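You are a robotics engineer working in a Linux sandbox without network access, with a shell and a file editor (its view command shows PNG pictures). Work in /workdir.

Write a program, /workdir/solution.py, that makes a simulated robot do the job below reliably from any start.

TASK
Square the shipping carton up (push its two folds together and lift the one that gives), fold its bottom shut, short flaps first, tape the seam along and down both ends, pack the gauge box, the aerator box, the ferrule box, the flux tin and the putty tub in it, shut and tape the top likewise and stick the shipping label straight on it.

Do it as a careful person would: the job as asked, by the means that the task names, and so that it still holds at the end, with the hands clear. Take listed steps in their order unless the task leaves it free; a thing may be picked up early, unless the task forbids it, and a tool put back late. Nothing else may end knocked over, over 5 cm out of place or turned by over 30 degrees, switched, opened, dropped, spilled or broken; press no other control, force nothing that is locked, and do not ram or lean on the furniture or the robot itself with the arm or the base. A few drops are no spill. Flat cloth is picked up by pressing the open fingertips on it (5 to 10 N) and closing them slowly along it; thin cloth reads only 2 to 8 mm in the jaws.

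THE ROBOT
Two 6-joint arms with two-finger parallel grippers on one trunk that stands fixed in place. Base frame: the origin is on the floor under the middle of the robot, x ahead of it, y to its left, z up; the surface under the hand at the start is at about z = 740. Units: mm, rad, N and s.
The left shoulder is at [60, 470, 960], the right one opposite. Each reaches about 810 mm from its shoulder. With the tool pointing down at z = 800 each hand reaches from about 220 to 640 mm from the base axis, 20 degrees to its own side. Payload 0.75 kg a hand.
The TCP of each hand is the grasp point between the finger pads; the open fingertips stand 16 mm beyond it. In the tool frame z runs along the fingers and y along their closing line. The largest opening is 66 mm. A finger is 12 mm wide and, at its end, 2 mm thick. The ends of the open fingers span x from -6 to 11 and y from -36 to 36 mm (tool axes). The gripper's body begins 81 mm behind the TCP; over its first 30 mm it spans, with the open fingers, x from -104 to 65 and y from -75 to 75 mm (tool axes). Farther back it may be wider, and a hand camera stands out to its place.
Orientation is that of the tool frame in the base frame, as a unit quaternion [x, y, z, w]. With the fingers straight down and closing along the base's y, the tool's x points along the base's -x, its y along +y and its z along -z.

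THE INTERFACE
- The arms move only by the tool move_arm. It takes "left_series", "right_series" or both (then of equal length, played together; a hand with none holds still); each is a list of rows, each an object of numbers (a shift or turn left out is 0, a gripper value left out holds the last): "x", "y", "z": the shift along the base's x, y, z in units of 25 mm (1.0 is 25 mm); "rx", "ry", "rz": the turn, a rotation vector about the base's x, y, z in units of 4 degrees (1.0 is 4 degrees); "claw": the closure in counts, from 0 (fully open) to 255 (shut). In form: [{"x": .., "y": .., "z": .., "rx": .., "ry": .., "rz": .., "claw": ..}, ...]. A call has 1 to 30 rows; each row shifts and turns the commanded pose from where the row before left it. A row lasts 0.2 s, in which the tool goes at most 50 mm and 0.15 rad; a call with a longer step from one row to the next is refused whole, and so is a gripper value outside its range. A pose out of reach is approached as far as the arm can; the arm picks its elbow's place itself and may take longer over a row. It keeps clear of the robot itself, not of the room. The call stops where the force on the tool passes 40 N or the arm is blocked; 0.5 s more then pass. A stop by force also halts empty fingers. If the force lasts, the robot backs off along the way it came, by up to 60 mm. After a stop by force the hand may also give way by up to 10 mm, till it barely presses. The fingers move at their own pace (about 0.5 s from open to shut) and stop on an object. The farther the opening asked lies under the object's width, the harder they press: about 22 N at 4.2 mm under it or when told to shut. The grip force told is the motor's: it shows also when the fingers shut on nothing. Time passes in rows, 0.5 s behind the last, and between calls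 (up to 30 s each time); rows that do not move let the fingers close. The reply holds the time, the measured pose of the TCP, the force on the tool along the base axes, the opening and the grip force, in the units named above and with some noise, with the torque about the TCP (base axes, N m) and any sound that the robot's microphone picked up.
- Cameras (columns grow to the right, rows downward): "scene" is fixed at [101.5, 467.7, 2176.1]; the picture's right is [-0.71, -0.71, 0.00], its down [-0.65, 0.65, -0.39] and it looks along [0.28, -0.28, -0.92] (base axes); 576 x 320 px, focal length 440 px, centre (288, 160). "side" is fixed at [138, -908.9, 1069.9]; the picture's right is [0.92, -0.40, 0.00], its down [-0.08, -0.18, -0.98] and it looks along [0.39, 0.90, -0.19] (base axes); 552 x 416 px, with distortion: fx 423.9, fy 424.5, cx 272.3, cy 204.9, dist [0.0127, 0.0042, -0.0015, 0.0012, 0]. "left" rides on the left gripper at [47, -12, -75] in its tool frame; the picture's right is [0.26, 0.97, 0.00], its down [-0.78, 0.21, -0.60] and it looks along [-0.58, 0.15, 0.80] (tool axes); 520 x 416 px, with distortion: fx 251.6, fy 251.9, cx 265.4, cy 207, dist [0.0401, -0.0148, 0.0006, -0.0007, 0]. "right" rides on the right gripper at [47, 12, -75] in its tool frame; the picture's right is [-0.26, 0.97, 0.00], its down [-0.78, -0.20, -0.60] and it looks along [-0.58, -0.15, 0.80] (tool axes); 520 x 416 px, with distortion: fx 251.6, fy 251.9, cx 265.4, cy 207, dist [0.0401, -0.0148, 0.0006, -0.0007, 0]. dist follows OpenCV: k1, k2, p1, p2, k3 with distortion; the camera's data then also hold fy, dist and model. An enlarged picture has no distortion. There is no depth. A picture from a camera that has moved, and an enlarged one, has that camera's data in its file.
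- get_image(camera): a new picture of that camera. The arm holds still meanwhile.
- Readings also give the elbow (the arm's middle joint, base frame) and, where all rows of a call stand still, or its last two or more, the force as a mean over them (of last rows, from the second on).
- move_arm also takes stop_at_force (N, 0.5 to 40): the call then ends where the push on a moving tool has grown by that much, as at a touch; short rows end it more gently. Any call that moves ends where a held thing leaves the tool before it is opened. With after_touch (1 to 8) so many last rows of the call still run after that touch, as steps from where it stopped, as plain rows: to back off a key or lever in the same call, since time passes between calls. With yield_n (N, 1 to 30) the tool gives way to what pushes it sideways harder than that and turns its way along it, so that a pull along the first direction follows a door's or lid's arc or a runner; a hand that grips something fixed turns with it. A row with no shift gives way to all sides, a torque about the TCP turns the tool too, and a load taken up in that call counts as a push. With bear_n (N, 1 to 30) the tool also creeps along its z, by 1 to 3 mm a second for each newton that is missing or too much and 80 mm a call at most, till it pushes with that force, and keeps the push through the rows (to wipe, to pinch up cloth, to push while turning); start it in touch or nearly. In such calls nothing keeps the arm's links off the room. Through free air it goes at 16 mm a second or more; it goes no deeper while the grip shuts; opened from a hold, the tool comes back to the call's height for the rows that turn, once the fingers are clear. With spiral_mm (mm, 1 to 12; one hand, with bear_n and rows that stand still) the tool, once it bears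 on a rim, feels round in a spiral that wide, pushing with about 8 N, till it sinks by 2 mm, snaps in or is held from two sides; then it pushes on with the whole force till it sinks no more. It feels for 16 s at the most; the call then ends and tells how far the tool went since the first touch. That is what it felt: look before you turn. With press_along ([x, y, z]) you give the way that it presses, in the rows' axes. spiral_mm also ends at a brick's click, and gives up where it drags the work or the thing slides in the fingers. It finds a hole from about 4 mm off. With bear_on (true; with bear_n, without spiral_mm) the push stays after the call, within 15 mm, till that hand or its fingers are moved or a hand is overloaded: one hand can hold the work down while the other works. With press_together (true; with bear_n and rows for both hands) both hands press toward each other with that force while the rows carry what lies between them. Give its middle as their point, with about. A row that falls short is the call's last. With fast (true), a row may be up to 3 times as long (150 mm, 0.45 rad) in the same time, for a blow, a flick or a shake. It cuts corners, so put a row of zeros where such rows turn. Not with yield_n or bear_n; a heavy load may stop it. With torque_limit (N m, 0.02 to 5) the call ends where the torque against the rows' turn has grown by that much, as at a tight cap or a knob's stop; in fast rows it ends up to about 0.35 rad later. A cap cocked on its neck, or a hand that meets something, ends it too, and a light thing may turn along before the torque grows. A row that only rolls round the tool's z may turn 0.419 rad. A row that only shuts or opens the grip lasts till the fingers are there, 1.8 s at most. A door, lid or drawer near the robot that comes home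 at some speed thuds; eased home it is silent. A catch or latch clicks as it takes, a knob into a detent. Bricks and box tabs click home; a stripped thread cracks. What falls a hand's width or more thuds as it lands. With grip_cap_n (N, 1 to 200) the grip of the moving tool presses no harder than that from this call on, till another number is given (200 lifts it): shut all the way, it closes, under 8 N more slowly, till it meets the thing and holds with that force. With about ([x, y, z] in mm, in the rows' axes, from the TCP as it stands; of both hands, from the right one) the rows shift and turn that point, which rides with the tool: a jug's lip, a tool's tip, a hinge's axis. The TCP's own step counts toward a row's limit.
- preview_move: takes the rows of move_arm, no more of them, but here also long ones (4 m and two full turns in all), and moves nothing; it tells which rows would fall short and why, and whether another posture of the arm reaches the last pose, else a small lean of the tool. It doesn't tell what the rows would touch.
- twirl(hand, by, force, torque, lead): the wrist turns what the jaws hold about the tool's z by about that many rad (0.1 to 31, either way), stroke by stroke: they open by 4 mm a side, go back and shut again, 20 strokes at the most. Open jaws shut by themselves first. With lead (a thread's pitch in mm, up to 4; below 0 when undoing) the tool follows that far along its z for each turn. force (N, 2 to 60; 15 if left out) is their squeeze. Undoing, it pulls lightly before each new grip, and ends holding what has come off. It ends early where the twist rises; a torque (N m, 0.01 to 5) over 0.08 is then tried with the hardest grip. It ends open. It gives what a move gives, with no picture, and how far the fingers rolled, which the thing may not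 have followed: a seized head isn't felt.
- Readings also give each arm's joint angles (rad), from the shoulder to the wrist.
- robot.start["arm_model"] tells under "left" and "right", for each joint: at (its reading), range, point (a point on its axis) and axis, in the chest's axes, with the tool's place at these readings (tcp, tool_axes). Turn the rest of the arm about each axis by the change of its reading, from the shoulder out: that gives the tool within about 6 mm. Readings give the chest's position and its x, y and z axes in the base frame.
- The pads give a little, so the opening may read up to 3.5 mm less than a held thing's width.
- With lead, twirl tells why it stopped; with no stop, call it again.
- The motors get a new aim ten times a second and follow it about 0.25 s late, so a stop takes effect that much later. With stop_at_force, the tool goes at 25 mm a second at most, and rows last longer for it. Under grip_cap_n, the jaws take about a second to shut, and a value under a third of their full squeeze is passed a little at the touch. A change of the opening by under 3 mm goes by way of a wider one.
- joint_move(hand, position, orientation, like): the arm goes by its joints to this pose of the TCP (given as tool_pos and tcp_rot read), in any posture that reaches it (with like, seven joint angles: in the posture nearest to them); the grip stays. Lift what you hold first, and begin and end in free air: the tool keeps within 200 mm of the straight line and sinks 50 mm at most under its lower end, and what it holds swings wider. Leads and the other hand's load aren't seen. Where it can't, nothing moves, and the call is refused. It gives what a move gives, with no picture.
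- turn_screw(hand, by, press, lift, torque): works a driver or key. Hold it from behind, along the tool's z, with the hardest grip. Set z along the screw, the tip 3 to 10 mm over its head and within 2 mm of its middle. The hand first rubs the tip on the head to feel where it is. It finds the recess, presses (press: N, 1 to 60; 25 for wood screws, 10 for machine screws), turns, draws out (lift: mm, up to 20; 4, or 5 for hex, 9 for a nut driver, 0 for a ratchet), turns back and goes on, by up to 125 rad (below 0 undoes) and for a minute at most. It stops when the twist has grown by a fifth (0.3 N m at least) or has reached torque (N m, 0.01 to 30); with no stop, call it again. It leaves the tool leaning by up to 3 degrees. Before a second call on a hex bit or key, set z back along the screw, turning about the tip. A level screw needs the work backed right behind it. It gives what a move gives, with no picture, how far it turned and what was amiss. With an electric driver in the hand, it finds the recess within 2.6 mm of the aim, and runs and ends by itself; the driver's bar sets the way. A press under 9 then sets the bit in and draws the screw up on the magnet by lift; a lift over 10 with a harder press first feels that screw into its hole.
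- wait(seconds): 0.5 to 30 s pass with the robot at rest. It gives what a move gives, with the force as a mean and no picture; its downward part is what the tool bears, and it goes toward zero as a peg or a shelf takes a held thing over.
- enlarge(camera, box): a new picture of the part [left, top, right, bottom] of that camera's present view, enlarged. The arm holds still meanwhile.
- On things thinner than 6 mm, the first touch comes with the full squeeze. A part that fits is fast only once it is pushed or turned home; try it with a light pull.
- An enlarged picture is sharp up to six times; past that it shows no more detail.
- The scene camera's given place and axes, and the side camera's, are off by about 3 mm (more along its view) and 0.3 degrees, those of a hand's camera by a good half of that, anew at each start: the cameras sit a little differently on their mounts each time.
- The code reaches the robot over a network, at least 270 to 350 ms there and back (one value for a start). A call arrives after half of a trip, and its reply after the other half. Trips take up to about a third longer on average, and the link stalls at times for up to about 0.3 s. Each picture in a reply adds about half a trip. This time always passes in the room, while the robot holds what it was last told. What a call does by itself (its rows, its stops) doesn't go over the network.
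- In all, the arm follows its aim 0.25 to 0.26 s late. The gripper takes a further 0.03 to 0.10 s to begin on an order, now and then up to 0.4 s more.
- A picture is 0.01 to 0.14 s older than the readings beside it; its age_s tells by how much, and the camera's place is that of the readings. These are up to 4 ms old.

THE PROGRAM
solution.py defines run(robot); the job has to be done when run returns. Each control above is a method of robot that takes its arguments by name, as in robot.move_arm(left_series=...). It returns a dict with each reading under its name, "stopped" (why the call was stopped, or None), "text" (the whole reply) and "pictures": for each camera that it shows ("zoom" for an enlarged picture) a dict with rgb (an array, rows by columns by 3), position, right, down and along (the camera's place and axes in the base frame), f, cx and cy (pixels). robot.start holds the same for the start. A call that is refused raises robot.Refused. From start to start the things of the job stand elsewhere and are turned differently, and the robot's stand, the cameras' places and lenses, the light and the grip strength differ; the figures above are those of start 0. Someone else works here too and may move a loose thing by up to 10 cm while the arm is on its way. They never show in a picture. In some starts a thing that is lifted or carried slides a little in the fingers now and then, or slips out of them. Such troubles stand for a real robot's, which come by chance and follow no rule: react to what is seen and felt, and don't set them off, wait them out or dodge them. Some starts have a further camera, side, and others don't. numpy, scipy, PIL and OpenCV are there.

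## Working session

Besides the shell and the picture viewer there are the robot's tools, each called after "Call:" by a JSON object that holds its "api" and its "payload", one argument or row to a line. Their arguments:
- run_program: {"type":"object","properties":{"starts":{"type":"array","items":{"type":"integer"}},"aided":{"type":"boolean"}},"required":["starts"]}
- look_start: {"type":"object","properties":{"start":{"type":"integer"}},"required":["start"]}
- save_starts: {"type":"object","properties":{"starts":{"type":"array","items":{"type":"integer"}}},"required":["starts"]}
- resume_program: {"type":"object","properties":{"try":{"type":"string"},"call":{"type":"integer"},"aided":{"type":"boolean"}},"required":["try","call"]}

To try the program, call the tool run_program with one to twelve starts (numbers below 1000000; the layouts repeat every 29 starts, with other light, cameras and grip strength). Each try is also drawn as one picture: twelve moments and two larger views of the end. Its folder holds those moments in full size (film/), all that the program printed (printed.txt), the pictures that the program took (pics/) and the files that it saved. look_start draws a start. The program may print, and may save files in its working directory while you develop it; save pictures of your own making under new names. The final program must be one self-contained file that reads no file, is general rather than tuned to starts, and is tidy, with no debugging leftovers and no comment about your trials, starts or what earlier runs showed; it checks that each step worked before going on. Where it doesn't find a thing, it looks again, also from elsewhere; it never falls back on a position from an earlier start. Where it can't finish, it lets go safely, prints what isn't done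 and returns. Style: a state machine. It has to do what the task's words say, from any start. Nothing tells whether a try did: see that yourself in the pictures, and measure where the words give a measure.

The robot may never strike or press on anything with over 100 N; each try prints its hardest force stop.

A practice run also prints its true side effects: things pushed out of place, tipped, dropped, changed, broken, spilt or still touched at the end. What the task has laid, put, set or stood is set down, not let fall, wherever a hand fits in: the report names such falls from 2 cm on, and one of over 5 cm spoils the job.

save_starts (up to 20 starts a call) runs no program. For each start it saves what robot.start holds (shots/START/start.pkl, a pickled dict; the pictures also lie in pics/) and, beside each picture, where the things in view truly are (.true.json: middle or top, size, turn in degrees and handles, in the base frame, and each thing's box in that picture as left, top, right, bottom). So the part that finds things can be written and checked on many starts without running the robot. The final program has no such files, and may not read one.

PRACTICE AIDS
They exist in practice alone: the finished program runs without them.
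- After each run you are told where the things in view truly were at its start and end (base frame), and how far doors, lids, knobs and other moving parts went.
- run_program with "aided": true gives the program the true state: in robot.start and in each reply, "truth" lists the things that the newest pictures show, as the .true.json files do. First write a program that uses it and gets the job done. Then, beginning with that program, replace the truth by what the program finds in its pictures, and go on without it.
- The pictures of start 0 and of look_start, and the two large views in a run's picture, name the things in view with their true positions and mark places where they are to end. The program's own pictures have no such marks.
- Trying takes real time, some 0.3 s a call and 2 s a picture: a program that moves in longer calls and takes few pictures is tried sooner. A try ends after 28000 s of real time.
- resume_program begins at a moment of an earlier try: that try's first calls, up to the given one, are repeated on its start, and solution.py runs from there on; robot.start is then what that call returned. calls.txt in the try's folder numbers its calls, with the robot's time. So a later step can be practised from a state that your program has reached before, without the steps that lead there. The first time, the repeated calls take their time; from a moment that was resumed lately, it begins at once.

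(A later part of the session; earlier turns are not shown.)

```bash
cd /workdir; cat fin/g_items.py fin/l_label.py fin/dev.py
```

```text
# ---------------------------------------------------------------- the five items

PACKING_PLACE = Frame(vec(390, 50, TABLE), 0)
FLOOR = TABLE + 2 * BOARD
# Where each item goes in the carton (along, across, height of its foot); the hand's body has to fit between the flaps.
SLOTS = {'gauge box': (-40, 33, 0), 'aerator box': (30, 38, 0), 'ferrule box': (30, -33, 0),
         'putty tub': (-40, -42, 0), 'flux tin': (-40, 33, 36)}
Grasp = namedtuple('Grasp', 'R cost')   # the hand's orientation in the item's axes


class Packing:
    """Sets the items aside, where the left hand reaches them from straight above, and later into the carton."""

    PADS = vec(2, 0, 8)
    LEEWAY = 14   # of the jaws' opening on an item, which may lie askew in them
    REACH = 578   # of the left hand pointing down, from its shoulder

    def __init__(self, rig, eye):
        self.rig, self.eye = rig, eye
        self.foot = dict.fromkeys(ITEMS, TABLE)   # the height that each item stands at
        self.extent = None                        # the least x and the most y at which the table is known to bear an item
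        self.verge = 285                          # the y from which on an item is out of the way; less if room is short
        self.holding, self.packed = {}, []
        self.failed = []                          # items with the grasps that missed them

    def place(self, name):
        return self.eye.things[name].frame(self.foot[name])

    def item(self, name):
        """An item as it lies now."""
        item, lie = ITEMS[name], round(self.eye.things[name].x[3])
        return Item(item.colour, item.size[list(LIES[lie])], item.round and not lie)

    def take_down(self, name, at, tumbled=False):
        thing = self.eye.things[name]
        self.foot[name] = at.origin[2]
        thing.become(lying_item(ITEMS[name], at.origin[2]), (*at.origin[:2], at.yaw, thing.x[3]), thing.spread)
        if tumbled:
            thing.spread, thing.turns = (10, 10, 8, 0.01), range(0, 180, 10)
            thing.others = [(lie,) for lie in range(len(LIES) - ITEMS[name].round)]
        self.eye.enter_up(name)

    def hand(self, name, at, R, back=0, up=0, gap=None):
        R = rot(Z, at.yaw) @ R
        return touch(at.at(0, 0, self.item(name).size[2] - 8 + up) - back * R[:, 2], R, self.PADS, gap=gap)

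    def grasps(self, name, slanting):
        """The hand straight above an item; or also tilted, rolled and askew, to reach farther."""
        item = self.item(name)
        tilts = (0, 15, -15, 30, -30, 42, -42, 52, -52) if slanting else (0,)
        rolls = (0, 14, -14, 26, -26) if slanting and not item.round else (0,)
        skews = (0, 15, -15) if slanting and not item.round and item.size[1] < 50 else (0,)
        found = []
        for yaw, tilt, roll, skew in itertools.product(range(0, 360, 30 if item.round else 180), tilts, rolls, skews):
            R = rot(Z, yaw + skew) @ rot(X, roll) @ rot(Y, tilt) @ aim(-Z, x=X)
            misses = sum(other == name and angle(R, tried) < 5 for other, tried in self.failed)
            found.append(Grasp(R, abs(tilt) / 600 + abs(skew) / 200 + abs(roll) / 150 + 0.1 * max(misses - 1, 0)))
        return sorted(found, key=lambda grasp: grasp.cost)

    def approach(self, name, at, R):
        gap = min(OPEN, self.item(name).size[1] + 22)
        return [self.hand(name, at, R, 40, 60, gap), self.hand(name, at, R, 15, 25, gap), self.hand(name, at, R, gap=gap)]

    def choose(self, h, name, slanting):
        """The mark of the best grasp, above zero if it can be done, and that grasp."""
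        best = -9, -9, None
        for R, cost in self.grasps(name, slanting):
            if best[0] > 0.12 - cost / 3:
                break
            mark = self.rig.rate(h, self.approach(name, self.place(name), R), (name, 'table'), 4)[0]
            best = max(best, (min(mark, 0.12) - cost / 3 - (mark < 0), mark, R), key=lambda entry: entry[0])
        return best[1:]

    def pick(self, h, name, slanting):
        """Lifts an item; tells whether the hand could get at it."""
        rig, eye = self.rig, self.eye
        for attempt in range(4):
            eye.find(name)
            expected, (mark, R) = self.place(name), self.choose(h, name, slanting)
            if mark < -0.05:
                return False
            rig.enter(h, self.approach(name, expected, R))
            rig.settle(h, rounds=1)
            rig.wait(0.5)
            if (eye.glance(name, h, 25) or attempt == 2) and self.place(name).apart(expected, 40) < 15:
                break
        else:
            raise Trouble(f'the {name} does not keep its place')
        _, over, down = self.approach(name, self.place(name), R)
        rig.go(h, over, step=20)
        rig.settle(h)
        rig.go(h, down, step=8, still=1)
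        rig.settle(h, rounds=1)
        if rig.arm[h].miss()[2] < -10 or not rig.clasp(h, self.item(name).size[1], self.LEEWAY):
            self.failed.append((name, R))
            rig.grip({h: OPEN})
            rig.go(h, shifted(down, 90 * Z)._replace(gap=None))
            raise Trouble(f'the fingers missed the {name}')
        at, size = self.place(name), self.item(name).size
        if not self.item(name).round:
            R = aim(R[:, 2] * (1, 0, 1), y=Y * R[1, 1])   # the jaws line a box up
        self.holding[h] = name, R
        rig.room.pop(name, None)
        reach = size[0] / 2 - size[2] / 2
        centres = [(self.PADS + vec(k * reach, 0, 8 - size[2] / 2) @ R) for k in (-1, 0, 1)]
        rig.arm[h].held, rig.arm[h].weight = (np.column_stack([centres, [max(size[1:]) / 2] * 3]),), 1.0
        rig.go(h, shifted(down, 70 * Z)._replace(gap=None), step=15)
        self.check(h)
        return True

    def has(self, h):
        """Whether a hand holds an item; one that has slipped out is written off."""
        if h in self.holding and not self.rig.holds(h, self.item(self.holding[h][0]).size[1], self.LEEWAY):
            name = self.holding.pop(h)[0]
            self.rig.arm[h].let_go()
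            self.take_down(name, Frame(level(self.rig.arm[h].pose().p, TABLE), 0), tumbled=True)
        return h in self.holding

    def check(self, h):
        name = self.holding[h][0]
        if not self.has(h):
            raise Trouble(f'the {name} has slipped out of the fingers')

    def put(self, h, at, *way):
        """Sets the held item down at a place, by way of some poses, and goes back that way."""
        rig, (name, R) = self.rig, self.holding[h]
        rig.go(h, *way, self.hand(name, at, R, up=22), step=15)
        rig.settle(h)
        self.check(h)
        rig.go(h, self.hand(name, at, R, up=0.5), step=6, still=2)
        rig.grip({h: min(OPEN, self.item(name).size[1] + 9)})
        del self.holding[h]
        rig.arm[h].let_go()
        self.take_down(name, at)
        rig.go(h, self.hand(name, at, R, 10, 25), *way[::-1], step=20, must=False)

    def handy(self, p, spare=0):
        """Whether a place is under the left hand and, till the carton stands, off the ground that it needs."""
        aside = p[1] >= min(self.verge, 825 - p[0]) + spare or not self.flat()
        return aside and norm((p - shoulder(LEFT))[:2]) <= self.REACH - spare

    def flat(self):
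        return self.eye.things['carton'].shape is lying_carton

    def spots(self, name):
        """Free and handy places for an item, the best first."""
        near, left = self.extent
        size, boxes = self.item(name).size, self.rig.obstacles((name, 'table', 'trunk'))
        outline = CIRCLE[::2] if self.item(name).round else np.array([[i, j, 0] for i in (-1, -0.5, 0, 0.5, 1) for j in (-1, 0, 1)])
        found = []
        for x, y, yaw in itertools.product(np.arange(near, 640, 8), np.arange(max(left, 292), 190, -12), (90, 0)):
            at = Frame(vec(x, y, TABLE), yaw)
            if self.handy(at.origin, 6):
                points = at.at(0, 0, 3) + (outline * size * (0.5, 0.5, 0)) @ rot(Z, yaw).T
                room = min(distance(points, box).min() for box in boxes)
                found.append((min(room, 22) - 0.03 * x + 0.03 * min(y, 360) - 3 * (yaw == 0), room, at))
        return [at for _, room, at in sorted(found, key=lambda entry: -entry[0]) if room > 4]

    def relays(self, h):
        """Places on the flat carton, from which the left hand can take an item anew."""
        carton, best = self.eye.things['carton'].frame(), vec(390, 20 if h == RIGHT else 150, TABLE)
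        on = [Frame(carton.at(i, j, 13), yaw) for i in range(-70, 200, 30) for j in (-60, -20, 20) for yaw in (50, 0, 90)]
        return sorted(on, key=lambda at: norm(at.origin - best))

    def lay_down(self, h):
        """Puts what a hand holds at a handy place; else on the flat carton, or back where it was."""
        rig, (name, R) = self.rig, self.holding[h]
        spots = (self.spots(name) if h == LEFT else []) + (self.relays(h) if self.flat() and self.foot[name] == TABLE else [])
        held, rig.arm[h].held = rig.arm[h].held, ()
        turned = (Frame(at.origin, at.yaw + turn) for at in spots for turn in range(0, 360, 45 if self.item(name).round else 180))
        plans = ((at, [self.hand(name, at, R, up=up, gap=self.item(name).size[1] + 9) for up in (70, 0)]) for at in turned)
        at = next((at for at, plan in plans if rig.rate(h, plan, ('table',), 4)[0] > 0.02), self.place(name))
        rig.arm[h].held = held
        high = self.hand(name, at, R, up=75)
        rig.travel(h, rig.rate(h, [high, self.hand(name, at, R)])[1])
        self.put(h, at, high)
        if h == RIGHT:
            self.eye.rest(RIGHT)

    def empty_hands(self):
        for h in SIDES:
            if self.has(h):
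                self.lay_down(h)

    def fetch(self, name):
        """Brings an item to a handy place; the right hand passes on what is out of the left's reach."""
        if not self.pick(LEFT, name, True):
            if not self.flat() or not self.pick(RIGHT, name, True):
                raise Trouble(f'no hand can get at the {name}')
            self.lay_down(RIGHT)
            if not self.pick(LEFT, name, True):
                raise Trouble(f'the left hand cannot get at the {name}')
        self.lay_down(LEFT)

    def clear(self, lane):
        """Moves aside the items that are in the carton's way or in a hand's lane, and the far ones that there is room for."""
        self.empty_hands()
        places = np.array([self.eye.find(name).origin for name in ITEMS])
        self.extent = self.extent or (min(places[:, 0].min(), STANDING_PLACE.origin[0] - 40), places[:, 1].max() + 30)
        self.rig.room['lane'] = [lane]
        far = lambda name: self.place(name).origin[0] > 600
        for _ in range(3 * len(ITEMS)):
            astray = [name for name in ITEMS if not self.handy(self.place(name).origin) or self.foot[name] > TABLE
                      or distance(self.eye.things[name].points(), lane).min() < 0]
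            astray = [name for name in astray if not far(name) or self.spots(name)]
            if not astray:
                break
            name = min(astray, key=lambda name: (far(name), norm(self.place(name).origin - shoulder(LEFT))))
            if self.spots(name):
                self.fetch(name)
            else:
                self.verge = max(self.verge - 30, 195)
        del self.rig.room['lane']
        if astray:
            raise Trouble('the items do not stay where they are put')

    def next_item(self):
        """The one in the hand, else one that the hand gets at from straight above; the one that goes on top comes last."""
        if self.has(LEFT) and self.holding[LEFT][1][2, 2] < -0.99:
            return self.holding[LEFT][0]
        self.empty_hands()
        left = [name for name in SLOTS if name not in self.packed]
        return next((name for name in left[:-1] if self.choose(LEFT, name, False)[0] > 0), left[0])

    def inside(self, name):
        """Whether an item has fallen into the carton: it is seen there, or it fell there and is seen nowhere else."""
        within = lambda: np.all(np.abs(self.eye.things['carton'].frame().of(self.place(name).origin)[:2]) < (END, SIDE))
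        if within():
            self.eye.rest(*SIDES)
            self.eye.glance(name, SCENE, 380, True)
        return within()

    def pack(self, name):
        rig, (i, j, z) = self.rig, SLOTS[name]
        if z:   # on the lower of the two items that it has room on
            under = min(('gauge box', 'putty tub'), key=lambda other: self.item(other).size[2])
            i, j, z = *SLOTS[under][:2], self.item(under).size[2]
        if not self.has(LEFT):
            if self.inside(name):
                self.packed.append(name)
                rig.room.pop(name, None)
                return
            if not self.pick(LEFT, name, False):
                self.fetch(name)
                return
        carton = self.eye.find('carton')
        R = self.holding[LEFT][1]
        yaw = carton.yaw + math.copysign(90, j) - bearing(R[:, 0])
        at = Frame(carton.at(i, j, FLOOR - TABLE + z), yaw)
        way = [self.hand(name, Frame(carton.at(*over), yaw), R) for over in
               ((min(0.4 * i, 0) - 5, max(0.6 * j, -5) + 5, 205), (0.8 * i, 0.8 * j, FLOOR - TABLE + z + 48))]
        rig.enter(LEFT, way + [self.hand(name, at, R)])
        self.check(LEFT)
        self.eye.confirm()
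        rig.settle(LEFT, rounds=1)
        self.put(LEFT, at, *way)
        self.packed.append(name)
        rig.room.pop(name)

# ---------------------------------------------------------------- the label

class Labelling:
    """The right hand takes the label by its free end, lays it on the near flap and rubs it down."""

    ACROSS = -40   # from the seam to the label's middle

    def __init__(self, rig, eye):
        self.rig, self.eye, self.arm = rig, eye, rig.arm[RIGHT]
        self.roll = None

    def hand(self, frame, dip, roll):
        return lean(frame.u, dip) @ rot(Z, roll)

    def picks(self, label, roll):
        pinch = touch(label.at(-37, 0, 2), self.hand(label, 33, roll), gap=40)
        return [shifted(pinch, 70 * Z - 70 * label.u), shifted(pinch, 4 * Z - 35 * label.u), pinch,
                shifted(pinch, 15 * Z - 10 * label.u), shifted(pinch, 100 * Z - 100 * label.u)]

    def lays(self, top, roll):
        R = self.hand(top, 30, roll)
        arc = [touch(top.at(55 - 89 * cos(a), self.ACROSS, 89 * sin(a)), R) for a in (55, 45, 35, 25, 15, 6)]
        return [shifted(arc[0], 50 * Z), shifted(arc[0], 20 * Z), *arc]

    def take(self, top):
        rig, thing = self.rig, self.eye.things['label']
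        for _ in range(4):
            self.eye.find('label')
            label = thing.frame(TABLE + FEEDER[2])
            self.roll = max((90, -90), key=lambda k: min(rig.rate(RIGHT, self.picks(label, k), ('label',))[0],
                                                         rig.rate(RIGHT, self.lays(top, k))[0]))
            rig.enter(RIGHT, self.picks(label, self.roll))
            rig.settle(RIGHT, rounds=1)
            rig.wait(0.5)
            if self.eye.glance('label', RIGHT, 25) and thing.frame(label.origin[2]).apart(label) < 25:
                break
        else:
            raise Trouble('the label does not keep its place')
        _, before, pinch, up, away = self.picks(thing.frame(label.origin[2]), self.roll)
        rig.go(RIGHT, before, step=15)
        rig.settle(RIGHT)
        rig.go(RIGHT, pinch, step=8)
        rig.settle(RIGHT)
        rig.grip({RIGHT: 0})
        self.arm.held = (np.array([[0, 0, 50, 40]]),)
        rig.go(RIGHT, up._replace(gap=None), step=4, must=False)
        rig.go(RIGHT, away._replace(gap=None), step=10, must=False)
        if self.eye.glance('label', SCENE, 20):
            self.arm.let_go()
            raise Trouble('the label has stayed on its feeder')

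    def put_back(self):
        _, before, pinch, up, away = self.picks(self.eye.things['label'].frame(TABLE + FEEDER[2]), self.roll)
        self.rig.enter(RIGHT, [shifted(pinch, 90 * Z)._replace(gap=None)])
        self.rig.go(RIGHT, shifted(pinch, 4 * Z)._replace(gap=None), step=8)
        self.arm.let_go()
        self.rig.go(RIGHT, pinch, before, away, step=8)

    def lay(self, top):
        rig = self.rig
        high, over, *arc = self.lays(top, self.roll)
        rig.enter(RIGHT, [high, over, *arc])
        self.eye.confirm()
        rig.go(RIGHT, over, step=15)
        rig.settle(RIGHT, rounds=3)
        rig.follow({RIGHT: arc}, step=5)
        self.arm.let_go()
        rig.go(RIGHT, shifted(arc[-1], 5 * Z)._replace(gap=12), still=2)
        rig.go(RIGHT, shifted(arc[-1], 5 * Z - 40 * top.u), shifted(arc[-1], 60 * Z - 50 * top.u), step=4)

    def rub(self, top):
        """Presses the label down with both fingertips, from the end that was laid first."""
        rig = self.rig
        dab = lambda R, i, up, force=0: touch(top.at(i, self.ACROSS, up), R, (4, 0, 16), -force * Z, 40)
        options = [lean(top.u, 60), lean(top.v, 60)]
        R = options[rig.enter(RIGHT, *([dab(R, 44, 50), dab(R, 44, 0), dab(R, -48, 0)] for R in options), bias=0.1)]
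        rig.go(RIGHT, dab(R, 44, 20), step=15)
        rig.settle(RIGHT, rounds=1)
        for i in (44, 20, -2, -24, -48):
            rig.go(RIGHT, dab(R, i, 14), dab(R, i, 0), dab(R, i, 0, 8), dab(R, i, 0, 8), dab(R, i, 0, 8), dab(R, i, 14), step=6)
        rig.shift(RIGHT, 60 * Z)

    def askew(self, top):
        """By how many degrees the label on the carton is off its seam, or None if it is not seen there."""
        thing = self.eye.things['label']
        thing.become(solid(LABEL, top.origin[2]), (*top.at(0, self.ACROSS)[:2], top.yaw), thing.spread)
        return wrap(thing.x[2] - top.yaw, 90) if self.eye.glance('label', SCENE, 50) else None

# ---------------------------------------------------------------- DEV
import pickle, traceback, sys, types, time
_m = sys.modules['_sol'] = types.ModuleType('_sol')
class Made:
    def __init__(s, name, *a): s.name, s.a = name, a
    def __call__(s, x): return FACT[s.name](*s.a)(x)
FACT = {'standing_carton': standing_carton, 'solid': solid, 'lying_item': lying_item}
def standing_carton(*a): return Made('standing_carton', *a)
def solid(*a): return Made('solid', *a)
def lying_item(*a): return Made('lying_item', *a)
np.set_printoptions(suppress=True, linewidth=200, precision=2)
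TRUTH = {}; COUNT = [0]; MARKS = {}; CAMS = {}
_call = Rig.call
def call(self, name, **k):
    COUNT[0] += 1; r = _call(self, name, **k)
    for t in r.get('truth') or []: TRUTH[t['name']] = t
    if name == 'get_image': CAMS[k['camera']] = r['pictures'][k['camera']]
    s = f"== {COUNT[0]} {name} " + (str(len(next(iter(k.values())))) + ' ' + ''.join(h[0] for h in k) if name == 'move_arm' else k.get('camera', ''))
    if 'left_tool_pos' in r:
        s += f" t{r['t']}"
        for h, a in self.arm.items():
            if h + '_series' in k or k.get('hand') == h: s += f"\n   {h[0]} p{(a.pose().p + a.pose().R @ a.point).round()} miss{a.miss().round()} r{angle(a.pose().R, a.goal.R):.0f} trim{a.trim.round()} F{np.round(r[h + '_contact_force'])} push{a.goal.push.round()} w{a.width} q{a.joints}"
        s += ''.join('\n   !! ' + l[:200] for l in r['text'].split('\n') if l.startswith(('heard', 'stopped')) or 'reach' in l or 'body' in l)
    open('log.txt', 'a').write(s + '\n'); return r
Rig.call = call
def flaps():
    ab = lambda k: ''.join(w[0] for w in k.split()[2:4])
    return ' '.join(f"{ab(k)}={t['now']:.0f}" for k, t in sorted(TRUTH.items()) if 'now' in t and abs(t['now']) > .9 and ab(k) not in ('bw', 'rw')) + ' ' + str([TRUTH.get('shipping carton', {}).get(k) for k in ('centre', 'yaw', 'tilt')])
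def note(*a): open('log.txt', 'a').write('## ' + ' '.join(map(str, a)) + '\n')
def peek(rig, P, w=200, cam='side'):
    if not HAS_SIDE[0]: cam = 'scene'; w = w * .7
    if cam not in CAMS: rig.call('get_image', camera=cam)
    c = CAMS[cam]; H, W = c['rgb'].shape[:2]; d = P - np.array(c['position']); x = c['cx'] + c['f'] * (d @ c['right']) / (d @ c['along']); y = c['cy'] + c['f'] * (d @ c['down']) / (d @ c['along']); hh = w * H / W
    x = min(max(x - w / 2, 0), W - w); y = min(max(y - hh / 2, 0), H - hh); rig.call('enlarge', camera=cam, box=[float(x), float(y), float(x + w), float(y + hh)]); open('log.txt', 'a').write('## ' + flaps() + '\n')
RESUMED = False; HAS_SIDE = [False]
def register():
    for n, c in list(globals().items()):
        if isinstance(c, (type, types.FunctionType)) and c.__name__ == n and c.__module__ in (__name__, Rig.__module__, Pose.__module__, None, 'builtins') and n != 'register': c.__module__ = '_sol'; setattr(_m, n, c)
def mark(name, job):
    rig = job.rig; rig.wait(.5); robot, rig.robot = rig.robot, None
    for p in job.eye.lens.values(): p.rgb = p.rgb[:1, :1]
    MARKS[f'{name}@{COUNT[0]}'] = pickle.dumps((job, COUNT[0], TRUTH)); rig.robot = robot; pickle.dump(MARKS, open('marks.pkl', 'wb')); open('log.txt', 'a').write(f'## MARK {name}@{COUNT[0]}\n')
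def resume(robot):
    import glob, re
    global RESUMED
    if 't' not in robot.start or robot.start['t'] < 1: return Job(robot), 'survey'
    for run, n in re.findall(r'(\S+) (\d+)', open('/workdir/resume.txt').read()):
        f = f'/workdir/runs/{run}/log.txt'; m = re.search(r'wait +t([\d.]+)\n## MARK (\w+@' + n + ')\n', open(f).read())
        job, n, T = pickle.loads(pickle.load(open(f.replace('log.txt', 'marks.pkl'), 'rb'))[m[2]])
        FOUND.append((max(norm(a.reading.p - robot.start[h + '_tool_pos']) for h, a in job.rig.arm.items()) + .05 * abs(float(m[1]) - robot.start['t']), f, m[2], job, n, T))
    off, f, name, job, COUNT[0], T = min(FOUND, key=lambda e: e[0]); TRUTH.update(T); job.rig.robot = robot; RESUMED = True; note('resumed', f[14:-8], name, round(off, 1))
    for a in job.rig.arm.values(): a.read(robot.start); a.lapsed = getattr(a, 'lapsed', False)
    return job, name.split('@')[0]
FOUND = []; TRACE = {}; STATE = ['']
_move = Rig.move
def move(self, paths, *a, **k):
    try: return _move(self, paths, *a, **k)
    finally:
        t = TRACE.get(STATE[0])
        if t and (len(t) < 3 or any(norm(self.arm[h].goal.push) > 0 for h in paths)): peek(self, vec(*t[0]), t[1])
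Rig.move = move
def watch(*states):
    for name in states:
        def step(self, f=getattr(Job, name), name=name):
            HAS_SIDE[0] = 'side' in self.eye.lens; mark(name, self); STATE[0] = name; t0 = time.process_time()
            try: r = f(self)
            except (Trouble, self.rig.robot.Refused) as e: note('TROUBLE', name, e, flaps()); peek(self.rig, level(self.carton.x, 830), 330); raise
            except Exception as e: note('TROUBLE', name, 'CRASH', traceback.format_exc().replace('\n', ' | ')[-600:]); raise Trouble('crash ' + repr(e))
            note(name, '>', r, f'cpu{time.process_time() - t0:.0f}m{__import__("resource").getrusage(0).ru_maxrss >> 10}', time.strftime('%H:%M'), self.carton.x.round().astype(int).tolist(), flaps()); return r
        setattr(Job, name, step)
_spot = Eye.spot
def spot(self, name, picture, reach, anew=False):
    r = _spot(self, name, picture, reach, anew); t = TRUTH.get({'carton': 'shipping carton', 'label': 'shipping label'}.get(name, name), {})
    open('log.txt', 'a').write(f"## spot {name} {r} {self.things[name].x.round(1)} true {t.get('centre')} {t.get('yaw')} {flaps().split('[')[0] if name == 'carton' else ''}\n"); return r
Eye.spot = spot
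_match = Eye.match
_fit = fit
def fit(*a, **k):
    r = _fit(*a, **k); open('log.txt', 'a').write(f"## fit {r.x.round(1)} match {r.match:.2f} seen {r.seen:.2f}\n"); return r
_roll = Taping.roll
def roll(self, top, steps):
    out = []
    for s in steps:
        n = len(self.rig.heard); _roll(self, top, [s]); p = self.arm.pose(); out.append(' '.join(map(str, [*(top.of(p.p + p.R @ self.arm.point) * vec(-1, 1, 1)).round().astype(int), ''.join(w.strip()[0] for w in ','.join(self.rig.heard[n:]).split(',') if w).replace('s', 'SNAP')])))
    note('ROLL', '; '.join(out))
Taping.roll = roll
def told(cls, name):
    def wrapped(self, *a, f=getattr(cls, name), **k):
        r = f(self, *a, **k); note('RESULT', name, r if name != 'held_gun' else (r[0].round(), np.degrees(turn_between(a[0], r[1])).round()), TRUTH.get('shipping label') if name == 'askew' else ''); return r
    setattr(cls, name, wrapped)
told(Taping, 'inspect'); told(Labelling, 'askew'); told(Eye, 'held_gun')
_span = Squaring.span
def span(self):
    r = _span(self); note('SPAN', round(r, 1), self.slant); return r
Squaring.span = span
told(Squaring, 'catch')
```

```bash
cd /workdir; cat fin/k_tape.py fin/i_fold.py fin/j_turn.py
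```

```text
# ---------------------------------------------------------------- taping

class Taping:
    """The right hand runs the gun up one end, along the seam and down the other; the left holds the carton."""

    DIP, GRIP = 48, 40   # the fingers' slant to the handle, and their place on it

    def __init__(self, rig, eye):
        self.rig, self.eye, self.arm = rig, eye, rig.arm[RIGHT]
        self.home = None      # where the gun lay
        self.in_hand = None   # its axes in the tool's

    def grasps(self, gun, along):
        """Ways down to the handle and up again; some are curved or a little askew, to spare the wrist."""
        R = aim(gun.u * cos(self.DIP) - Z * sin(self.DIP), x=gun.u)
        grasps = [Pose(gun.at(along, 0, -2), rot(Z, askew) @ R, ZERO, OPEN) for askew in (0, 7, -7)]
        return [[shifted(grasp, 180 * Z + aside * gun.v), shifted(grasp, 75 * Z + 0.4 * aside * gun.v),
                 shifted(grasp, 45 * Z), grasp] for grasp in grasps for aside in (0, -40, 40, -80, 80)]

    def take(self):
        rig, thing = self.rig, self.eye.things['gun']
        for _ in range(4):
            gun = self.eye.find('gun')
            plans = self.grasps(Frame(level(gun.origin, GUN_LEVEL), gun.yaw), self.GRIP)
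            i = rig.enter(RIGHT, *plans, but=('gun', 'table', 'trunk'), bias=0.01)
            rig.go(RIGHT, plans[i][1], step=20, still=2)
            if self.eye.glance('gun', RIGHT, 25) and thing.frame().apart(gun) < 25:
                break
        else:
            raise Trouble('the tape gun does not keep its place')
        seen = thing.frame(GUN_LEVEL)
        self.home = self.home or seen
        high, low, over, grasp = self.grasps(seen, self.GRIP)[i]
        rig.go(RIGHT, over, step=15)
        rig.settle(RIGHT)
        rig.go(RIGHT, grasp, step=10)
        rig.settle(RIGHT)
        if not rig.clasp(RIGHT, 22):
            rig.grip({RIGHT: OPEN})
            rig.go(RIGHT, over, high)
            raise Trouble('the fingers missed the handle of the tape gun')
        rig.room.pop('gun', None)
        self.arm.weight, self.arm.held, self.in_hand = 2.5, (np.array([[100, 0, 100, 60]]),), np.eye(3)
        rig.go(RIGHT, *[pose._replace(gap=None) for pose in (over, low, high)], step=15, still=3)
        self.measure()

    def has_gun(self):
        if self.in_hand is not None and not 15 < self.arm.width < 42:
            self.in_hand = None
            self.arm.let_go()
        return self.in_hand is not None

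    def measure(self):
        """Finds how the gun sits in the fingers."""
        if not self.has_gun():
            raise Trouble('the tape gun has left the fingers')
        axes = aim(X * cos(self.DIP) - Z * sin(self.DIP), x=X).T
        self.arm.point, self.in_hand = self.eye.held_gun(axes, vec(self.GRIP, 0, -2))
        self.arm.held = (np.column_stack([self.arm.point + GUN_BALLS[:, :3] @ self.in_hand.T, GUN_BALLS[:, 3]]),)

    def put_back(self):
        rig = self.rig
        self.measure()
        along = float((-self.arm.point @ self.in_hand + ROLLER)[0])
        plans = [[pose._replace(gap=None) for pose in plan] for plan in self.grasps(self.home, along)]
        self.arm.point = TIP
        high, low, over, grasp = plans[rig.enter(RIGHT, *plans, but=('table', 'trunk'), bias=0.01)]
        rig.go(RIGHT, low, over, step=15)
        rig.settle(RIGHT)
        self.arm.weight = 0.0
        rig.go(RIGHT, shifted(grasp, 1 * Z), step=6, still=1)
        rig.grip({RIGHT: OPEN})
        self.arm.let_go()
        self.in_hand, self.eye.things['gun'].x[:] = None, (*self.home.origin[:2], self.home.yaw)
        self.eye.enter_up('gun')
        rig.go(RIGHT, over, low, high, step=20)

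    def roller(self, top, s, z, slant, along=0.0, down=0.0):
        """The pose with the roller s along the stroke and z over the carton's top, pushing as given."""
        nose = rot(top.v, slant) @ -Z
        R = np.column_stack([nose, np.cross(-top.v, nose), -top.v]) @ self.in_hand.T
        return touch(top.at(-s, 0, z), R, self.arm.point, -along * top.u - down * Z)

    def roll(self, top, steps):
        """Goes through the steps and makes up after each for what the roller is off along the free axes."""
        for free, *step in steps:
            self.rig.go(RIGHT, self.roller(top, *step), step=5, turn=3)
            miss = rot(Z, -top.yaw) @ self.arm.miss()
            self.rig.nudge(RIGHT, 0.7 * rot(Z, top.yaw) @ (miss * [axis in free for axis in 'uvz']))

    def holds(self, top):
        """The left hand on both flaps at the seam's end, on its way from there, and on the far flap's edge."""
        seam = touch(top.at(-85, 0), lean(top.u, 45), (9, 0, 16), -14 * Z, OPEN)
        aside = touch(top.at(-15, 66), lean(heading(top.yaw - 55), 50) @ rot(Z, -90), TIP, -16 * Z, 0)
        return seam, [shifted(seam, 30 * Z), shifted(aside, 45 * Z - 30 * top.u), shifted(aside, 20 * Z)], aside

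    def hold(self, top):
        rig = self.rig
        seam, between, aside = self.holds(top)
        rig.enter(LEFT, [shifted(seam, 100 * Z), seam, *between, aside])
        self.eye.confirm()
        rig.go(LEFT, shifted(seam, 70 * Z))
        rig.settle(LEFT)
        rig.go(LEFT, shifted(seam, 27 * Z)._replace(push=-4 * Z), seam, step=8, still=1)

    def stroke(self, top):
        rig = self.rig
        rig.enter(RIGHT, [self.roller(top, *k) for k in ((-165, 50, -25), (-165, -30, -15), (-150, -44, -3),
                                                         (-116, 12, -17), (146, 10, -50), (132, -42, -58))])
        self.measure()
        rig.go(RIGHT, self.roller(top, -165, -30, -15), self.roller(top, -150, -44, -3), step=15)
        rig.settle(RIGHT, rounds=3)
        self.roll(top, [('vz', -130, -40, -3, 4), ('vz', -130, -28, -5, 4), ('vz', -130, -10, -9, 4),
                        ('vz', -129, 6, -14, 3), ('v', -121, 13, -16, 2, 1), ('v', -104, 12, -17, 2, 5),
                        ('uv', -80, 12, -18, 2, 7), ('uv', -50, 12, -20, 2, 7), ('uv', -25, 12, -22, 2, 7)])
        _, between, aside = self.holds(top)
        rig.go(LEFT, *between, step=15)
        rig.settle(LEFT)
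        rig.go(LEFT, aside, step=8, still=1)
        self.roll(top, [('uv', 20, 12, -28, 2, 7), ('uv', 65, 12, -34, 2, 7), ('uv', 105, 12, -40, 2, 7),
                        ('uv', 130, 12, -45, 2, 7), ('v', 146, 3, -52, 1, 4), ('v', 132, -3, -58, -3, 3),
                        ('v', 132, -18, -58, -4, 3), ('v', 132, -32, -58, -4, 3)])
        self.roll(top, [('uvz', 175, -45, -50), ('uvz', 190, 0, -45)])
        rig.go(RIGHT, self.roller(top, 150, 70, -30), step=15)
        rig.go(RIGHT, shifted(self.roller(top, 60, 90, -30), -120 * top.v))
        rig.go(LEFT, shifted(aside, 40 * Z), shifted(aside, 120 * Z + 80 * top.v), step=20)

    def covered(self, picture, start, way, across, length):
        """For every 2 mm along a line of the carton, whether its colour is not that of the card beside it."""
        points = start + np.arange(1, length, 2)[:, None, None] * way + vec(-52, -42, -8, 8, 42, 52)[:, None] * across
        pixels = picture.pixel(points)
        colour = np.stack([picture.sample(picture.saturation, pixels) / 0.1, picture.sample(picture.hue, pixels) / 3.7], -1)
        return np.linalg.norm(colour[:, 2:4] - np.median(colour[:, [0, 1, 4, 5]], (0, 1)), axis=-1).min(1) > 1

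    def inspect(self, top):
        """The share of the seam that is taped, and how much of the first 40 mm down each end that a hand has a view of."""
        picture = self.eye.look(SCENE, self.eye.things['carton'].points(), 30)
        share, ends = self.covered(picture, top.at(6 - LONG / 2, 0), top.u, top.v, LONG - 12).mean(), []
        for h, end in ((LEFT, -1), (RIGHT, 1)):
            edge = top.at(end * (LONG / 2 + BOARD), 0, -BOARD)
            picture = self.eye.peer(h, edge - 30 * Z, end * top.u)
            if picture:
                ends.append(2 * self.covered(picture, edge, -Z, top.v, 40).sum())
            self.eye.rest(h)
        return share, ends



# ---------------------------------------------------------------- folding the flaps

class Folding:
    """Card springs back by about a third, so the short flaps are bent far past shut before the long ones go over them."""

    # Bend of a short flap, how far from its hinge it is pushed, and how hard.
    ARC = ((0, 64, 1), (25, 62, 4), (50, 56, 5), (72, 46, 7), (92, 36, 9))

    # What the four flaps may rest at on the way.
    STAGES = ((0, 0, 0, 0), (0, 0, -58, -58), (60, 95, 0, 0), (90, 90, 25, 25), (90, 90, -25, -25), (80, 85, 54, 54))

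    def __init__(self, rig, eye):
        self.rig, self.eye, self.carton = rig, eye, eye.things['carton']
        self.begun = False     # whether flaps may be half folded
        self.covered = False   # whether a long flap lies over the short ones

    def expect(self, first, *bends):
        """Takes down how the flaps from the first on should rest now."""
        self.carton.x[4 + first:4 + first + len(bends)] = bends
        self.carton.spread, self.carton.others = (20, 20, 6, 4, 12, 12, 7, 7), [(90, *stage) for stage in self.STAGES]
        self.eye.enter_up('carton')

    def pin(self, top, d, z, push=ZERO):
        """The left fingertips on the near short flap, d inward of its hinge."""
        return touch(top.at(d - END, 42, z), lean(top.u, 45), (9, 0, 16), push, 10)

    def straddle(self, top, end, d, z, gap=OPEN, push=ZERO):
        """The right fingers astride an end wall, the inner one d inward of the hinge."""
        return touch(top.at(end * (END - d + gap / 2), 28, z), lean(top.v, 65), (2, 0, 16), push, gap)

    def long(self, top, h, bend, r=60, force=0, out=0):
        """A hand against the outside of the long flap on its side."""
        inward = -SIGN[h] * top.v
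        off = Z * sin(bend) - inward * cos(bend)
        point = top.origin - SIDE * inward + r * (Z * cos(bend) + inward * sin(bend)) + (2 + out) * off
        if h == LEFT:
            return touch(point - 45 * top.u + 8 * cos(bend) * off, lean(top.u, 45), (9 * sin(bend), 0, 16), -force * off, 0)
        return touch(point - 55 * top.u, lean(top.v, 45), (6 * sin(bend), 0, 16), -force * off, 40)

    def shorts(self, top):
        """Folds both short flaps, squeezes the far one and leaves the left hand holding the near one down."""
        rig = self.rig
        arc = [(r * sin(a) - 3 * cos(a), r * cos(a) - 2, f * cos(a), f * sin(a)) for a, r, f in self.ARC]
        longs = lambda h: [self.long(top, h, -12, out=32), self.long(top, h, 90)]
        rig.enter(RIGHT, [self.straddle(top, 1, -28, 100), self.straddle(top, 1, -28, 62), self.straddle(top, 1, 37, -33)])
        rig.enter(LEFT, [self.pin(top, -50, 140), self.pin(top, -18, 62), self.pin(top, 25, -10), *longs(LEFT)])
        self.eye.confirm()
        self.begun = True
        self.expect(0, 60, 95)
        rig.move({LEFT: [self.pin(top, -40, 100), self.pin(top, -20, 62)], RIGHT: self.straddle(top, 1, -28, 62)})
        rig.settle(*SIDES)
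        rig.follow({LEFT: [self.pin(top, d, z, f * top.u - g * Z) for d, z, f, g in arc],
                    RIGHT: [self.straddle(top, 1, d - max(0, z - 36) / 3, z, push=-f * top.u - g * Z) for d, z, f, g in arc]},
                   limit=24, step=12)
        rig.go(LEFT, self.pin(top, 28, -12, -16 * Z), step=6)
        self.squeeze(top, 1)

    def squeeze(self, top, end):
        """Presses a short flap down to the inside of its wall, and holds it till the crease sets."""
        rig, out = self.rig, end * top.u
        rig.follow({RIGHT: [self.straddle(top, end, 37, -18, push=3 * out - 7 * Z),
                            self.straddle(top, end, 37, -33, push=4 * out - 5 * Z)]}, limit=24, step=8)
        rig.follow({RIGHT: [self.straddle(top, end, 30, -33, 44, -4 * Z)]}, step=3, still=1)
        rig.grip({RIGHT: 20})
        rig.wait(12)
        rig.grip({RIGHT: 36})
        rig.go(RIGHT, *(self.straddle(top, end, 37, z) for z in (-33, 20, 125)), step=15)

    def unpin(self, top):
        self.rig.go(LEFT, self.pin(top, 20, 8), self.pin(top, -30, 45), self.pin(top, -30, 110), step=20)

    def ready(self, top, h):
        return self.long(top, h, min(self.carton.x[7 if h == LEFT else 6], 0), out=32)

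    def longs(self, top, *hands, force=9):
        """Folds the long flaps on these hands' sides and keeps pressing them."""
        rig = self.rig
        rig.move({h: [shifted(self.ready(top, h), 65 * Z), self.ready(top, h)] for h in hands}, step=25)
        rig.settle(*hands)
        steps = ((0, 60, 2), (15, 60, 5), (30, 60, 6), (45, 60, 6), (60, 60, 6), (75, 58, 7), (90, 55, force))
        for part in (steps[:4], steps[4:]):
            rig.move({h: [self.long(top, h, *step) for step in part] for h in hands}, step=8, still=1)
            if max(norm(rig.arm[h].miss()) for h in hands) > 27:
                raise Trouble('something is in the way of the long flaps')
            self.covered = True

    def finish(self, top):
        rig = self.rig
        rig.wait(12)
        rig.move({h: [self.long(top, h, 70, force=3), self.long(top, h, 45), self.long(top, h, 35),
                      shifted(self.long(top, h, 35), 60 * Z)] for h in SIDES}, step=12)
        self.begun = self.covered = False
        self.expect(0, *self.STAGES[-1])

    def bottom(self, top, locate):
        """The empty carton is light, so both short flaps are set for good and the long ones pushed against each other."""
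        rig = self.rig
        self.shorts(top)
        self.unpin(top)
        top = locate()
        rig.enter(RIGHT, [self.straddle(top, -1, 37, 125), self.straddle(top, -1, 37, -33)])
        self.eye.confirm()
        rig.go(RIGHT, self.straddle(top, -1, 37, 45))
        rig.settle(RIGHT)
        self.squeeze(top, -1)
        self.expect(0, 92)
        self.both_longs(locate())

    def both_longs(self, top):
        rig = self.rig
        for h in SIDES:
            rig.enter(h, [shifted(self.ready(top, h), 65 * Z), self.ready(top, h), self.long(top, h, 90)])
        self.eye.confirm()
        self.longs(top, *SIDES)
        self.finish(top)

    def top(self, top):
        """The items are under the near short flap, so it is held down till one long flap lies over it."""
        self.shorts(top)
        self.longs(top, RIGHT, force=16)
        self.unpin(top)
        self.longs(top, LEFT)
        self.finish(top)

    def splay(self, top, angle):
        """Bends the long flaps outward; they come back by nearly half."""
        rig, hands, leaning = self.rig, {}, np.clip(self.carton.x[6:].max(), 8 * self.begun, 25)
        dip, inside = 70 - 0.6 * leaning, 20 + 1.4 * leaning

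        def pose(h, bend, clear=0, up=0, force=0):
            out = SIGN[h] * top.v
            on = out * cos(bend) - Z * sin(bend)
            point = top.origin + (SIDE + 55 * sin(bend)) * out + (55 * cos(bend) + 2 + up) * Z - (clear + 18 * cos(bend)) * on
            return touch(point, hands[h], TIP, force * on, 0)

        for h in SIDES:
            inward, plans = -SIGN[h] * top.v, []
            options = [aim(inward * cos(dip) - Z * sin(dip), x=inward), lean(top.u, 60), lean(top.u, 45)]
            for hands[h] in options:
                plans.append([pose(h, 0, -40, 80), pose(h, 0, inside, 70), pose(h, 0, inside), pose(h, angle)])
            hands[h] = options[rig.enter(h, *plans, bias=0.1)]
        self.eye.confirm()
        rig.move({h: pose(h, 0, inside, 55) for h in SIDES})
        rig.settle(*SIDES)
        rig.move({h: [pose(h, 0, inside)] + [pose(h, a, force=min(5, a / 6)) for a in np.linspace(0, angle, 6)]
                  for h in SIDES}, step=10)
        rig.wait(3)
        rig.move({h: [pose(h, 0.7 * angle), pose(h, 0.35 * angle), pose(h, 0.3 * angle, up=100)] for h in SIDES}, step=20)
        self.expect(2, *[5 - 0.58 * angle] * 2)


# ---------------------------------------------------------------- turning the carton over and carrying it

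class Carrying:
    """Holds the carton between the open fingertips of both hands, pressed on its long walls."""

    WALL = SIDE + BOARD / 2

    def __init__(self, rig, eye):
        self.rig, self.eye, self.carton = rig, eye, eye.things['carton']

    def turn_over(self):
        rig, at = self.rig, self.carton.frame(RIM_ON_FLAPS - LONG_WALL / 2 - 15)
        goal = Frame(level(PACKING_PLACE.origin, RIM_ON_BOTTOM - LONG_WALL / 2 + 15), PACKING_PLACE.yaw)

        def pose(h, k, way, roll, force=9, out=0, up=0):
            frame = at.toward(goal, k)
            turn, dip, off = rot(frame.v, way * 180 * k), 35 * cos(180 * k), SIGN[h] * frame.v
            R = aim(-off * cos(dip) - turn @ Z * sin(dip), y=roll * turn @ frame.u)
            corner = 2.5 + 8.5 * np.clip(-4 * R[:, 0] @ off, -1, 1)
            point = frame.at(0, SIGN[h] * (self.WALL + out), up + 80 * max(0, sin(180 * k)) ** 0.5)
            return touch(point, R, (corner, 0, 16), -force * off, OPEN)

        def plan(h, *how):
            return ([pose(h, 0, *how, 0, 60, 120), pose(h, 0, *how, 0, 40, 20), pose(h, 0, *how, 0, 12), pose(h, 0, *how, 0),
                     pose(h, 0, *how), pose(h, 0, *how, up=30)] + [pose(h, k / 12, *how) for k in range(1, 12)]
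                    + [pose(h, 1, *how, up=25), pose(h, 1, *how), pose(h, 1, *how, 0, 10), pose(h, 1, *how, 0, 40, 40),
                       pose(h, 1, *how, 0, 60, 170)])

        marks = {(h, way, roll): rig.rate(h, plan(h, way, roll), ('carton',))[0] for h in SIDES for way in (1, -1) for roll in (1, -1)}
        way = max((1, -1), key=lambda k: min(max(marks[h, k, 1], marks[h, k, -1]) for h in SIDES))
        plans = {h: plan(h, way, max((1, -1), key=lambda roll: marks[h, way, roll])) for h in SIDES}
        part = lambda i, k: {h: plans[h][i:k] for h in SIDES}
        for h in SIDES:
            rig.enter(h, plans[h])
        self.eye.confirm()
        rig.move(part(1, 3))
        rig.settle(*SIDES)
        rig.move(part(3, 5), step=5, still=1)
        rig.see_through(part(5, -4), step=15, turn=5)
        rig.see_through(part(-4, -3), step=5, still=1)
        self.carton.become(standing_carton(RIM_ON_BOTTOM), (*goal.origin[:2], goal.yaw, 90, 0, 0, 0, 0), (20, 20, 6, 2, 4, 4, 4, 4))
        self.eye.enter_up('carton')
        rig.move(part(-3, None), step=15)

    def carry(self, goal, height):
        """Takes the standing carton to a place; long flaps that hang outward are pushed up first."""
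        rig, at = self.rig, self.carton.frame(height)
        splayed = self.carton.x[6:].min() < -35

        def pose(h, k, force=0, out=0, up=0):
            frame = at.toward(Frame(level(goal.origin, height), goal.yaw), k)
            off = SIGN[h] * frame.v
            return touch(frame.at(0, SIGN[h] * (self.WALL + out), up), lean(-off, 32), (-6, 0, 16), -force * off, OPEN)

        def both(*steps):
            return {h: [pose(h, *step) for step in steps] for h in SIDES}

        for h, plan in both((0, 0, 100, 150), (0, 0, 90, 62), (0,), (1,), (1, 0, 80, 150)).items():
            rig.enter(h, plan)
        self.eye.confirm()
        if splayed:
            rig.move(both((0, 0, 90, 62)))
            rig.move(both((0, 0, 45, 70), (0, 3, 20, 90), (0, 6, -4, 100)), step=10, still=5)
            self.carton.x[6:] = -15
        rig.move(both((0, 0, 50, 80), (0, 0, 30, 10), (0, 0, 12)), step=15)
        rig.settle(*SIDES, rounds=1)
        rig.move(both((0,), (0, 11)), step=5, still=1)
        rig.see_through(both((0, 11, 0, 10), (1, 11, 0, 10), (1, 11, 0, -3)), step=12, turn=4, still=1)
        self.carton.x[:3] = *goal.origin[:2], goal.yaw
        self.eye.enter_up('carton')
        rig.move(both((1, 0, 10), (1, 0, 60, 40), (1, 0, 80, 150)), step=15)
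```

```bash
cd /workdir; cat fin/d_things.py | head -120; grep -n "RESULT inspect\|enlarge right\|enlarge left" runs/068_start142/log.txt | tail -50
```

```text
# ---------------------------------------------------------------- the things of the job

LONG, SHORT, FLAP, BOARD = 240.0, 170.0, 85.0, 3.5   # the carton's inner length and width, a flap's depth
LONG_WALL, SHORT_WALL = 101.0, 94.0                  # the walls' heights
END, SIDE = (LONG + BOARD) / 2, (SHORT + BOARD) / 2  # from the carton's middle to the hinges of its flaps
RIM_ON_FLAPS, RIM_ON_BOTTOM = TABLE + FLAP + LONG_WALL, TABLE + BOARD / 2 + LONG_WALL
LABEL, FEEDER = vec(114, 76, 0.4), vec(120, 118, 75)
SIGNBOARD = vec(150, 420, 265)
ROLL, ROLLER = vec(131.5, 26, 0), vec(235, -33.5, 0)   # from the middle of the gun's handle, which points along x
HANDLE = np.vstack([vec(8, 0, 0) + CUBE * (63, *half) for half in ((11, 12), (7, 16))])
GUN_LEVEL = TABLE + 29
# Balls that fill the gun, from its roller.
GUN_BALLS = np.array([[0, 0, w, 13] for w in (-16, 0, 16)] + [[-30, 15, w, 18] for w in (-12, 12)]
                     + [[-105 + 28 * cos(a), 59.5 + 28 * sin(a), 0, 28] for a in range(0, 360, 45)]
                     + [[s, 33.5, 0, 16] for s in range(-290, -160, 30)], float)
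CIRCLE = np.array([[cos(a), sin(a), z] for a in range(0, 360, 12) for z in (-1, 1)])

Item = namedtuple('Item', 'colour size round')
ITEMS = {'gauge box': Item('green', vec(78, 54, 36), False), 'aerator box': Item('blue', vec(60, 45, 30), False),
         'ferrule box': Item('purple', vec(70, 40, 28), False), 'flux tin': Item('red', vec(54, 54, 24), True),
         'putty tub': Item('yellow', vec(54, 54, 38), True)}
LIES = ((0, 1, 2), (0, 2, 1), (1, 2, 0))   # an item's own axes along, across and up: flat, on its side, on its end


class Frame:
    """A place with a heading: u runs along it, v to the left of it."""

    def __init__(self, origin, yaw):
        self.origin, self.yaw = np.asarray(origin, float), float(yaw)
        self.u, self.v = heading(yaw), heading(yaw + 90)

    def at(self, i, j, z=0.0):
        return self.origin + i * self.u + j * self.v + z * Z

    def of(self, p):
        return (p - self.origin) @ rot(Z, self.yaw)

    def toward(self, other, t):
        return Frame(self.origin + t * (other.origin - self.origin), self.yaw + t * wrap(other.yaw - self.yaw))

    def apart(self, other, lever=120):
        """By how much a point at the lever's end differs between two frames."""
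        return norm((self.origin - other.origin)[:2]) + lever * abs(math.radians(wrap(self.yaw - other.yaw)))

    def box(self, centre, size):
        return upright(self.at(*centre), self.yaw, size)


# A shape turns numbers (x, y, heading, ...) into convex parts, each given by its corners.

def carton_parts(centre, a, w, t, skew, upper, lower):
    """Long walls along a and facing w, the short ones at the skew to them; t points to the upper flaps."""
    b, n = a * cos(skew) + w * sin(skew), w * cos(skew) - a * sin(skew)
    walls = [(-LONG / 2 * a, b, n, SHORT, SHORT_WALL), (LONG / 2 * a, b, -n, SHORT, SHORT_WALL),
             (-SHORT / 2 * b, a, -w, LONG, LONG_WALL), (SHORT / 2 * b, a, w, LONG, LONG_WALL)]
    parts = []
    for (middle, along, out, length, height), *bends in zip(walls, upper, lower):
        middle = centre + middle + BOARD / 2 * out
        parts.append(middle + CUBE @ [along * length / 2, out * BOARD / 2, t * height / 2])
        for way, bend in zip((t, -t), bends):
            d, m = way * cos(bend) - out * sin(bend), out * cos(bend) + way * sin(bend)
            parts.append(middle + way * height / 2 + d * FLAP / 2
                         + CUBE @ [along * (length / 2 - BOARD), d * FLAP / 2, m * BOARD / 2])
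    return parts


def lying_carton(x):
    """x: the middle of the wall that it lies on, its heading, and how far it is opened."""
    at = Frame(level(x, TABLE + BOARD), x[2])
    return carton_parts(at.at(SHORT / 2 * cos(x[3]), 0, SHORT / 2 * sin(x[3])), at.u, Z, at.v, x[3], [0] * 4, [0] * 4)


def standing_carton(rim):
    """x: its middle, its heading, its skew, and the bends of the upper flaps at -u, +u, -v and +v."""
    lower = [0 if rim == RIM_ON_FLAPS else 90] * 4
    return lambda x: carton_parts(level(x, rim - LONG_WALL / 2), heading(x[2]), heading(x[2] + 90), Z, x[3], x[4:], lower)


def solid(size, foot=TABLE, corners_of=CUBE):
    return lambda x: [level(x, foot + size[2] / 2) + (corners_of * size / 2) @ rot(Z, x[2]).T]


def lying_item(item, foot=TABLE):
    """x: its middle, its heading, and the number of the way that it lies in."""
    def shape(x):
        axes = list(LIES[round(x[3])])
        return solid(item.size[axes], foot, (CIRCLE if item.round else CUBE)[:, axes])(x)
    return shape


def gun_parts(handle, R):
    return [handle + HANDLE @ R.T, handle + (ROLL + CIRCLE * (53.5, 53.5, 24)) @ R.T]


def lying_gun(x):
    return gun_parts(level(x, GUN_LEVEL), rot(Z, x[2]))


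def gun_bulk(x):
    return lying_gun(x) + [corners(Frame(level(x, GUN_LEVEL), x[2]).box((200, -15, 0), (100, 70, 58)))]


def feeder(x):
    return [corners(Frame(level(x, TABLE), x[2]).box((26, 0, FEEDER[2] / 2), FEEDER)), *solid(LABEL, TABLE + FEEDER[2])(x)]


def signboard(x):
    """x: the middle of its foot and the way that it leans."""
    at = Frame(level(x, TABLE), x[2])
    return [np.array([at.at(k * SIGNBOARD[0], j * SIGNBOARD[1], k * SIGNBOARD[2]) for k in (0, 1) for j in (-0.5, 0.5)])]
762:== 326 enlarge right
794:== 342 enlarge left
800:== 346 enlarge right
803:## RESULT inspect (np.float64(1.0), [np.int64(40), np.int64(8)]) 
814:== 352 enlarge right
833:== 361 enlarge right
841:== 364 enlarge right
857:== 372 enlarge right
928:== 400 enlarge right
960:== 416 enlarge left
966:== 420 enlarge right
969:## RESULT inspect (np.float64(1.0), [np.int64(40), np.int64(8)]) 
980:== 426 enlarge right
997:== 434 enlarge right
1005:== 437 enlarge right
1021:== 445 enlarge right
1095:== 474 enlarge right
1129:== 491 enlarge left
1135:== 495 enlarge right
1138:## RESULT inspect (np.float64(1.0), [np.int64(40), np.int64(8)]) 
1235:== 537 enlarge left
1278:== 557 enlarge left
1319:== 576 enlarge left
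1364:== 597 enlarge left
1416:== 621 enlarge left
1599:== 700 enlarge right
1612:== 706 enlarge right
1620:== 709 enlarge right
1640:== 719 enlarge right
1716:== 749 enlarge right
1750:== 766 enlarge left
1756:== 770 enlarge right
1759:## RESULT inspect (np.float64(1.0), [np.int64(40), np.int64(0)]) 
1770:== 776 enlarge right
1783:== 782 enlarge right
1791:== 785 enlarge right
1807:== 793 enlarge right
1883:== 824 enlarge right
1915:== 840 enlarge left
1921:== 844 enlarge right
1924:## RESULT inspect (np.float64(1.0), [np.int64(40), np.int64(0)]) 
1935:== 850 enlarge right
1950:== 857 enlarge right
1958:== 860 enlarge right
1976:== 869 enlarge right
2054:== 900 enlarge right
2086:== 916 enlarge left
2092:== 920 enlarge right
2095:## RESULT inspect (np.float64(1.0), [np.int64(40), np.int64(0)]) 
2114:== 930 enlarge right
```

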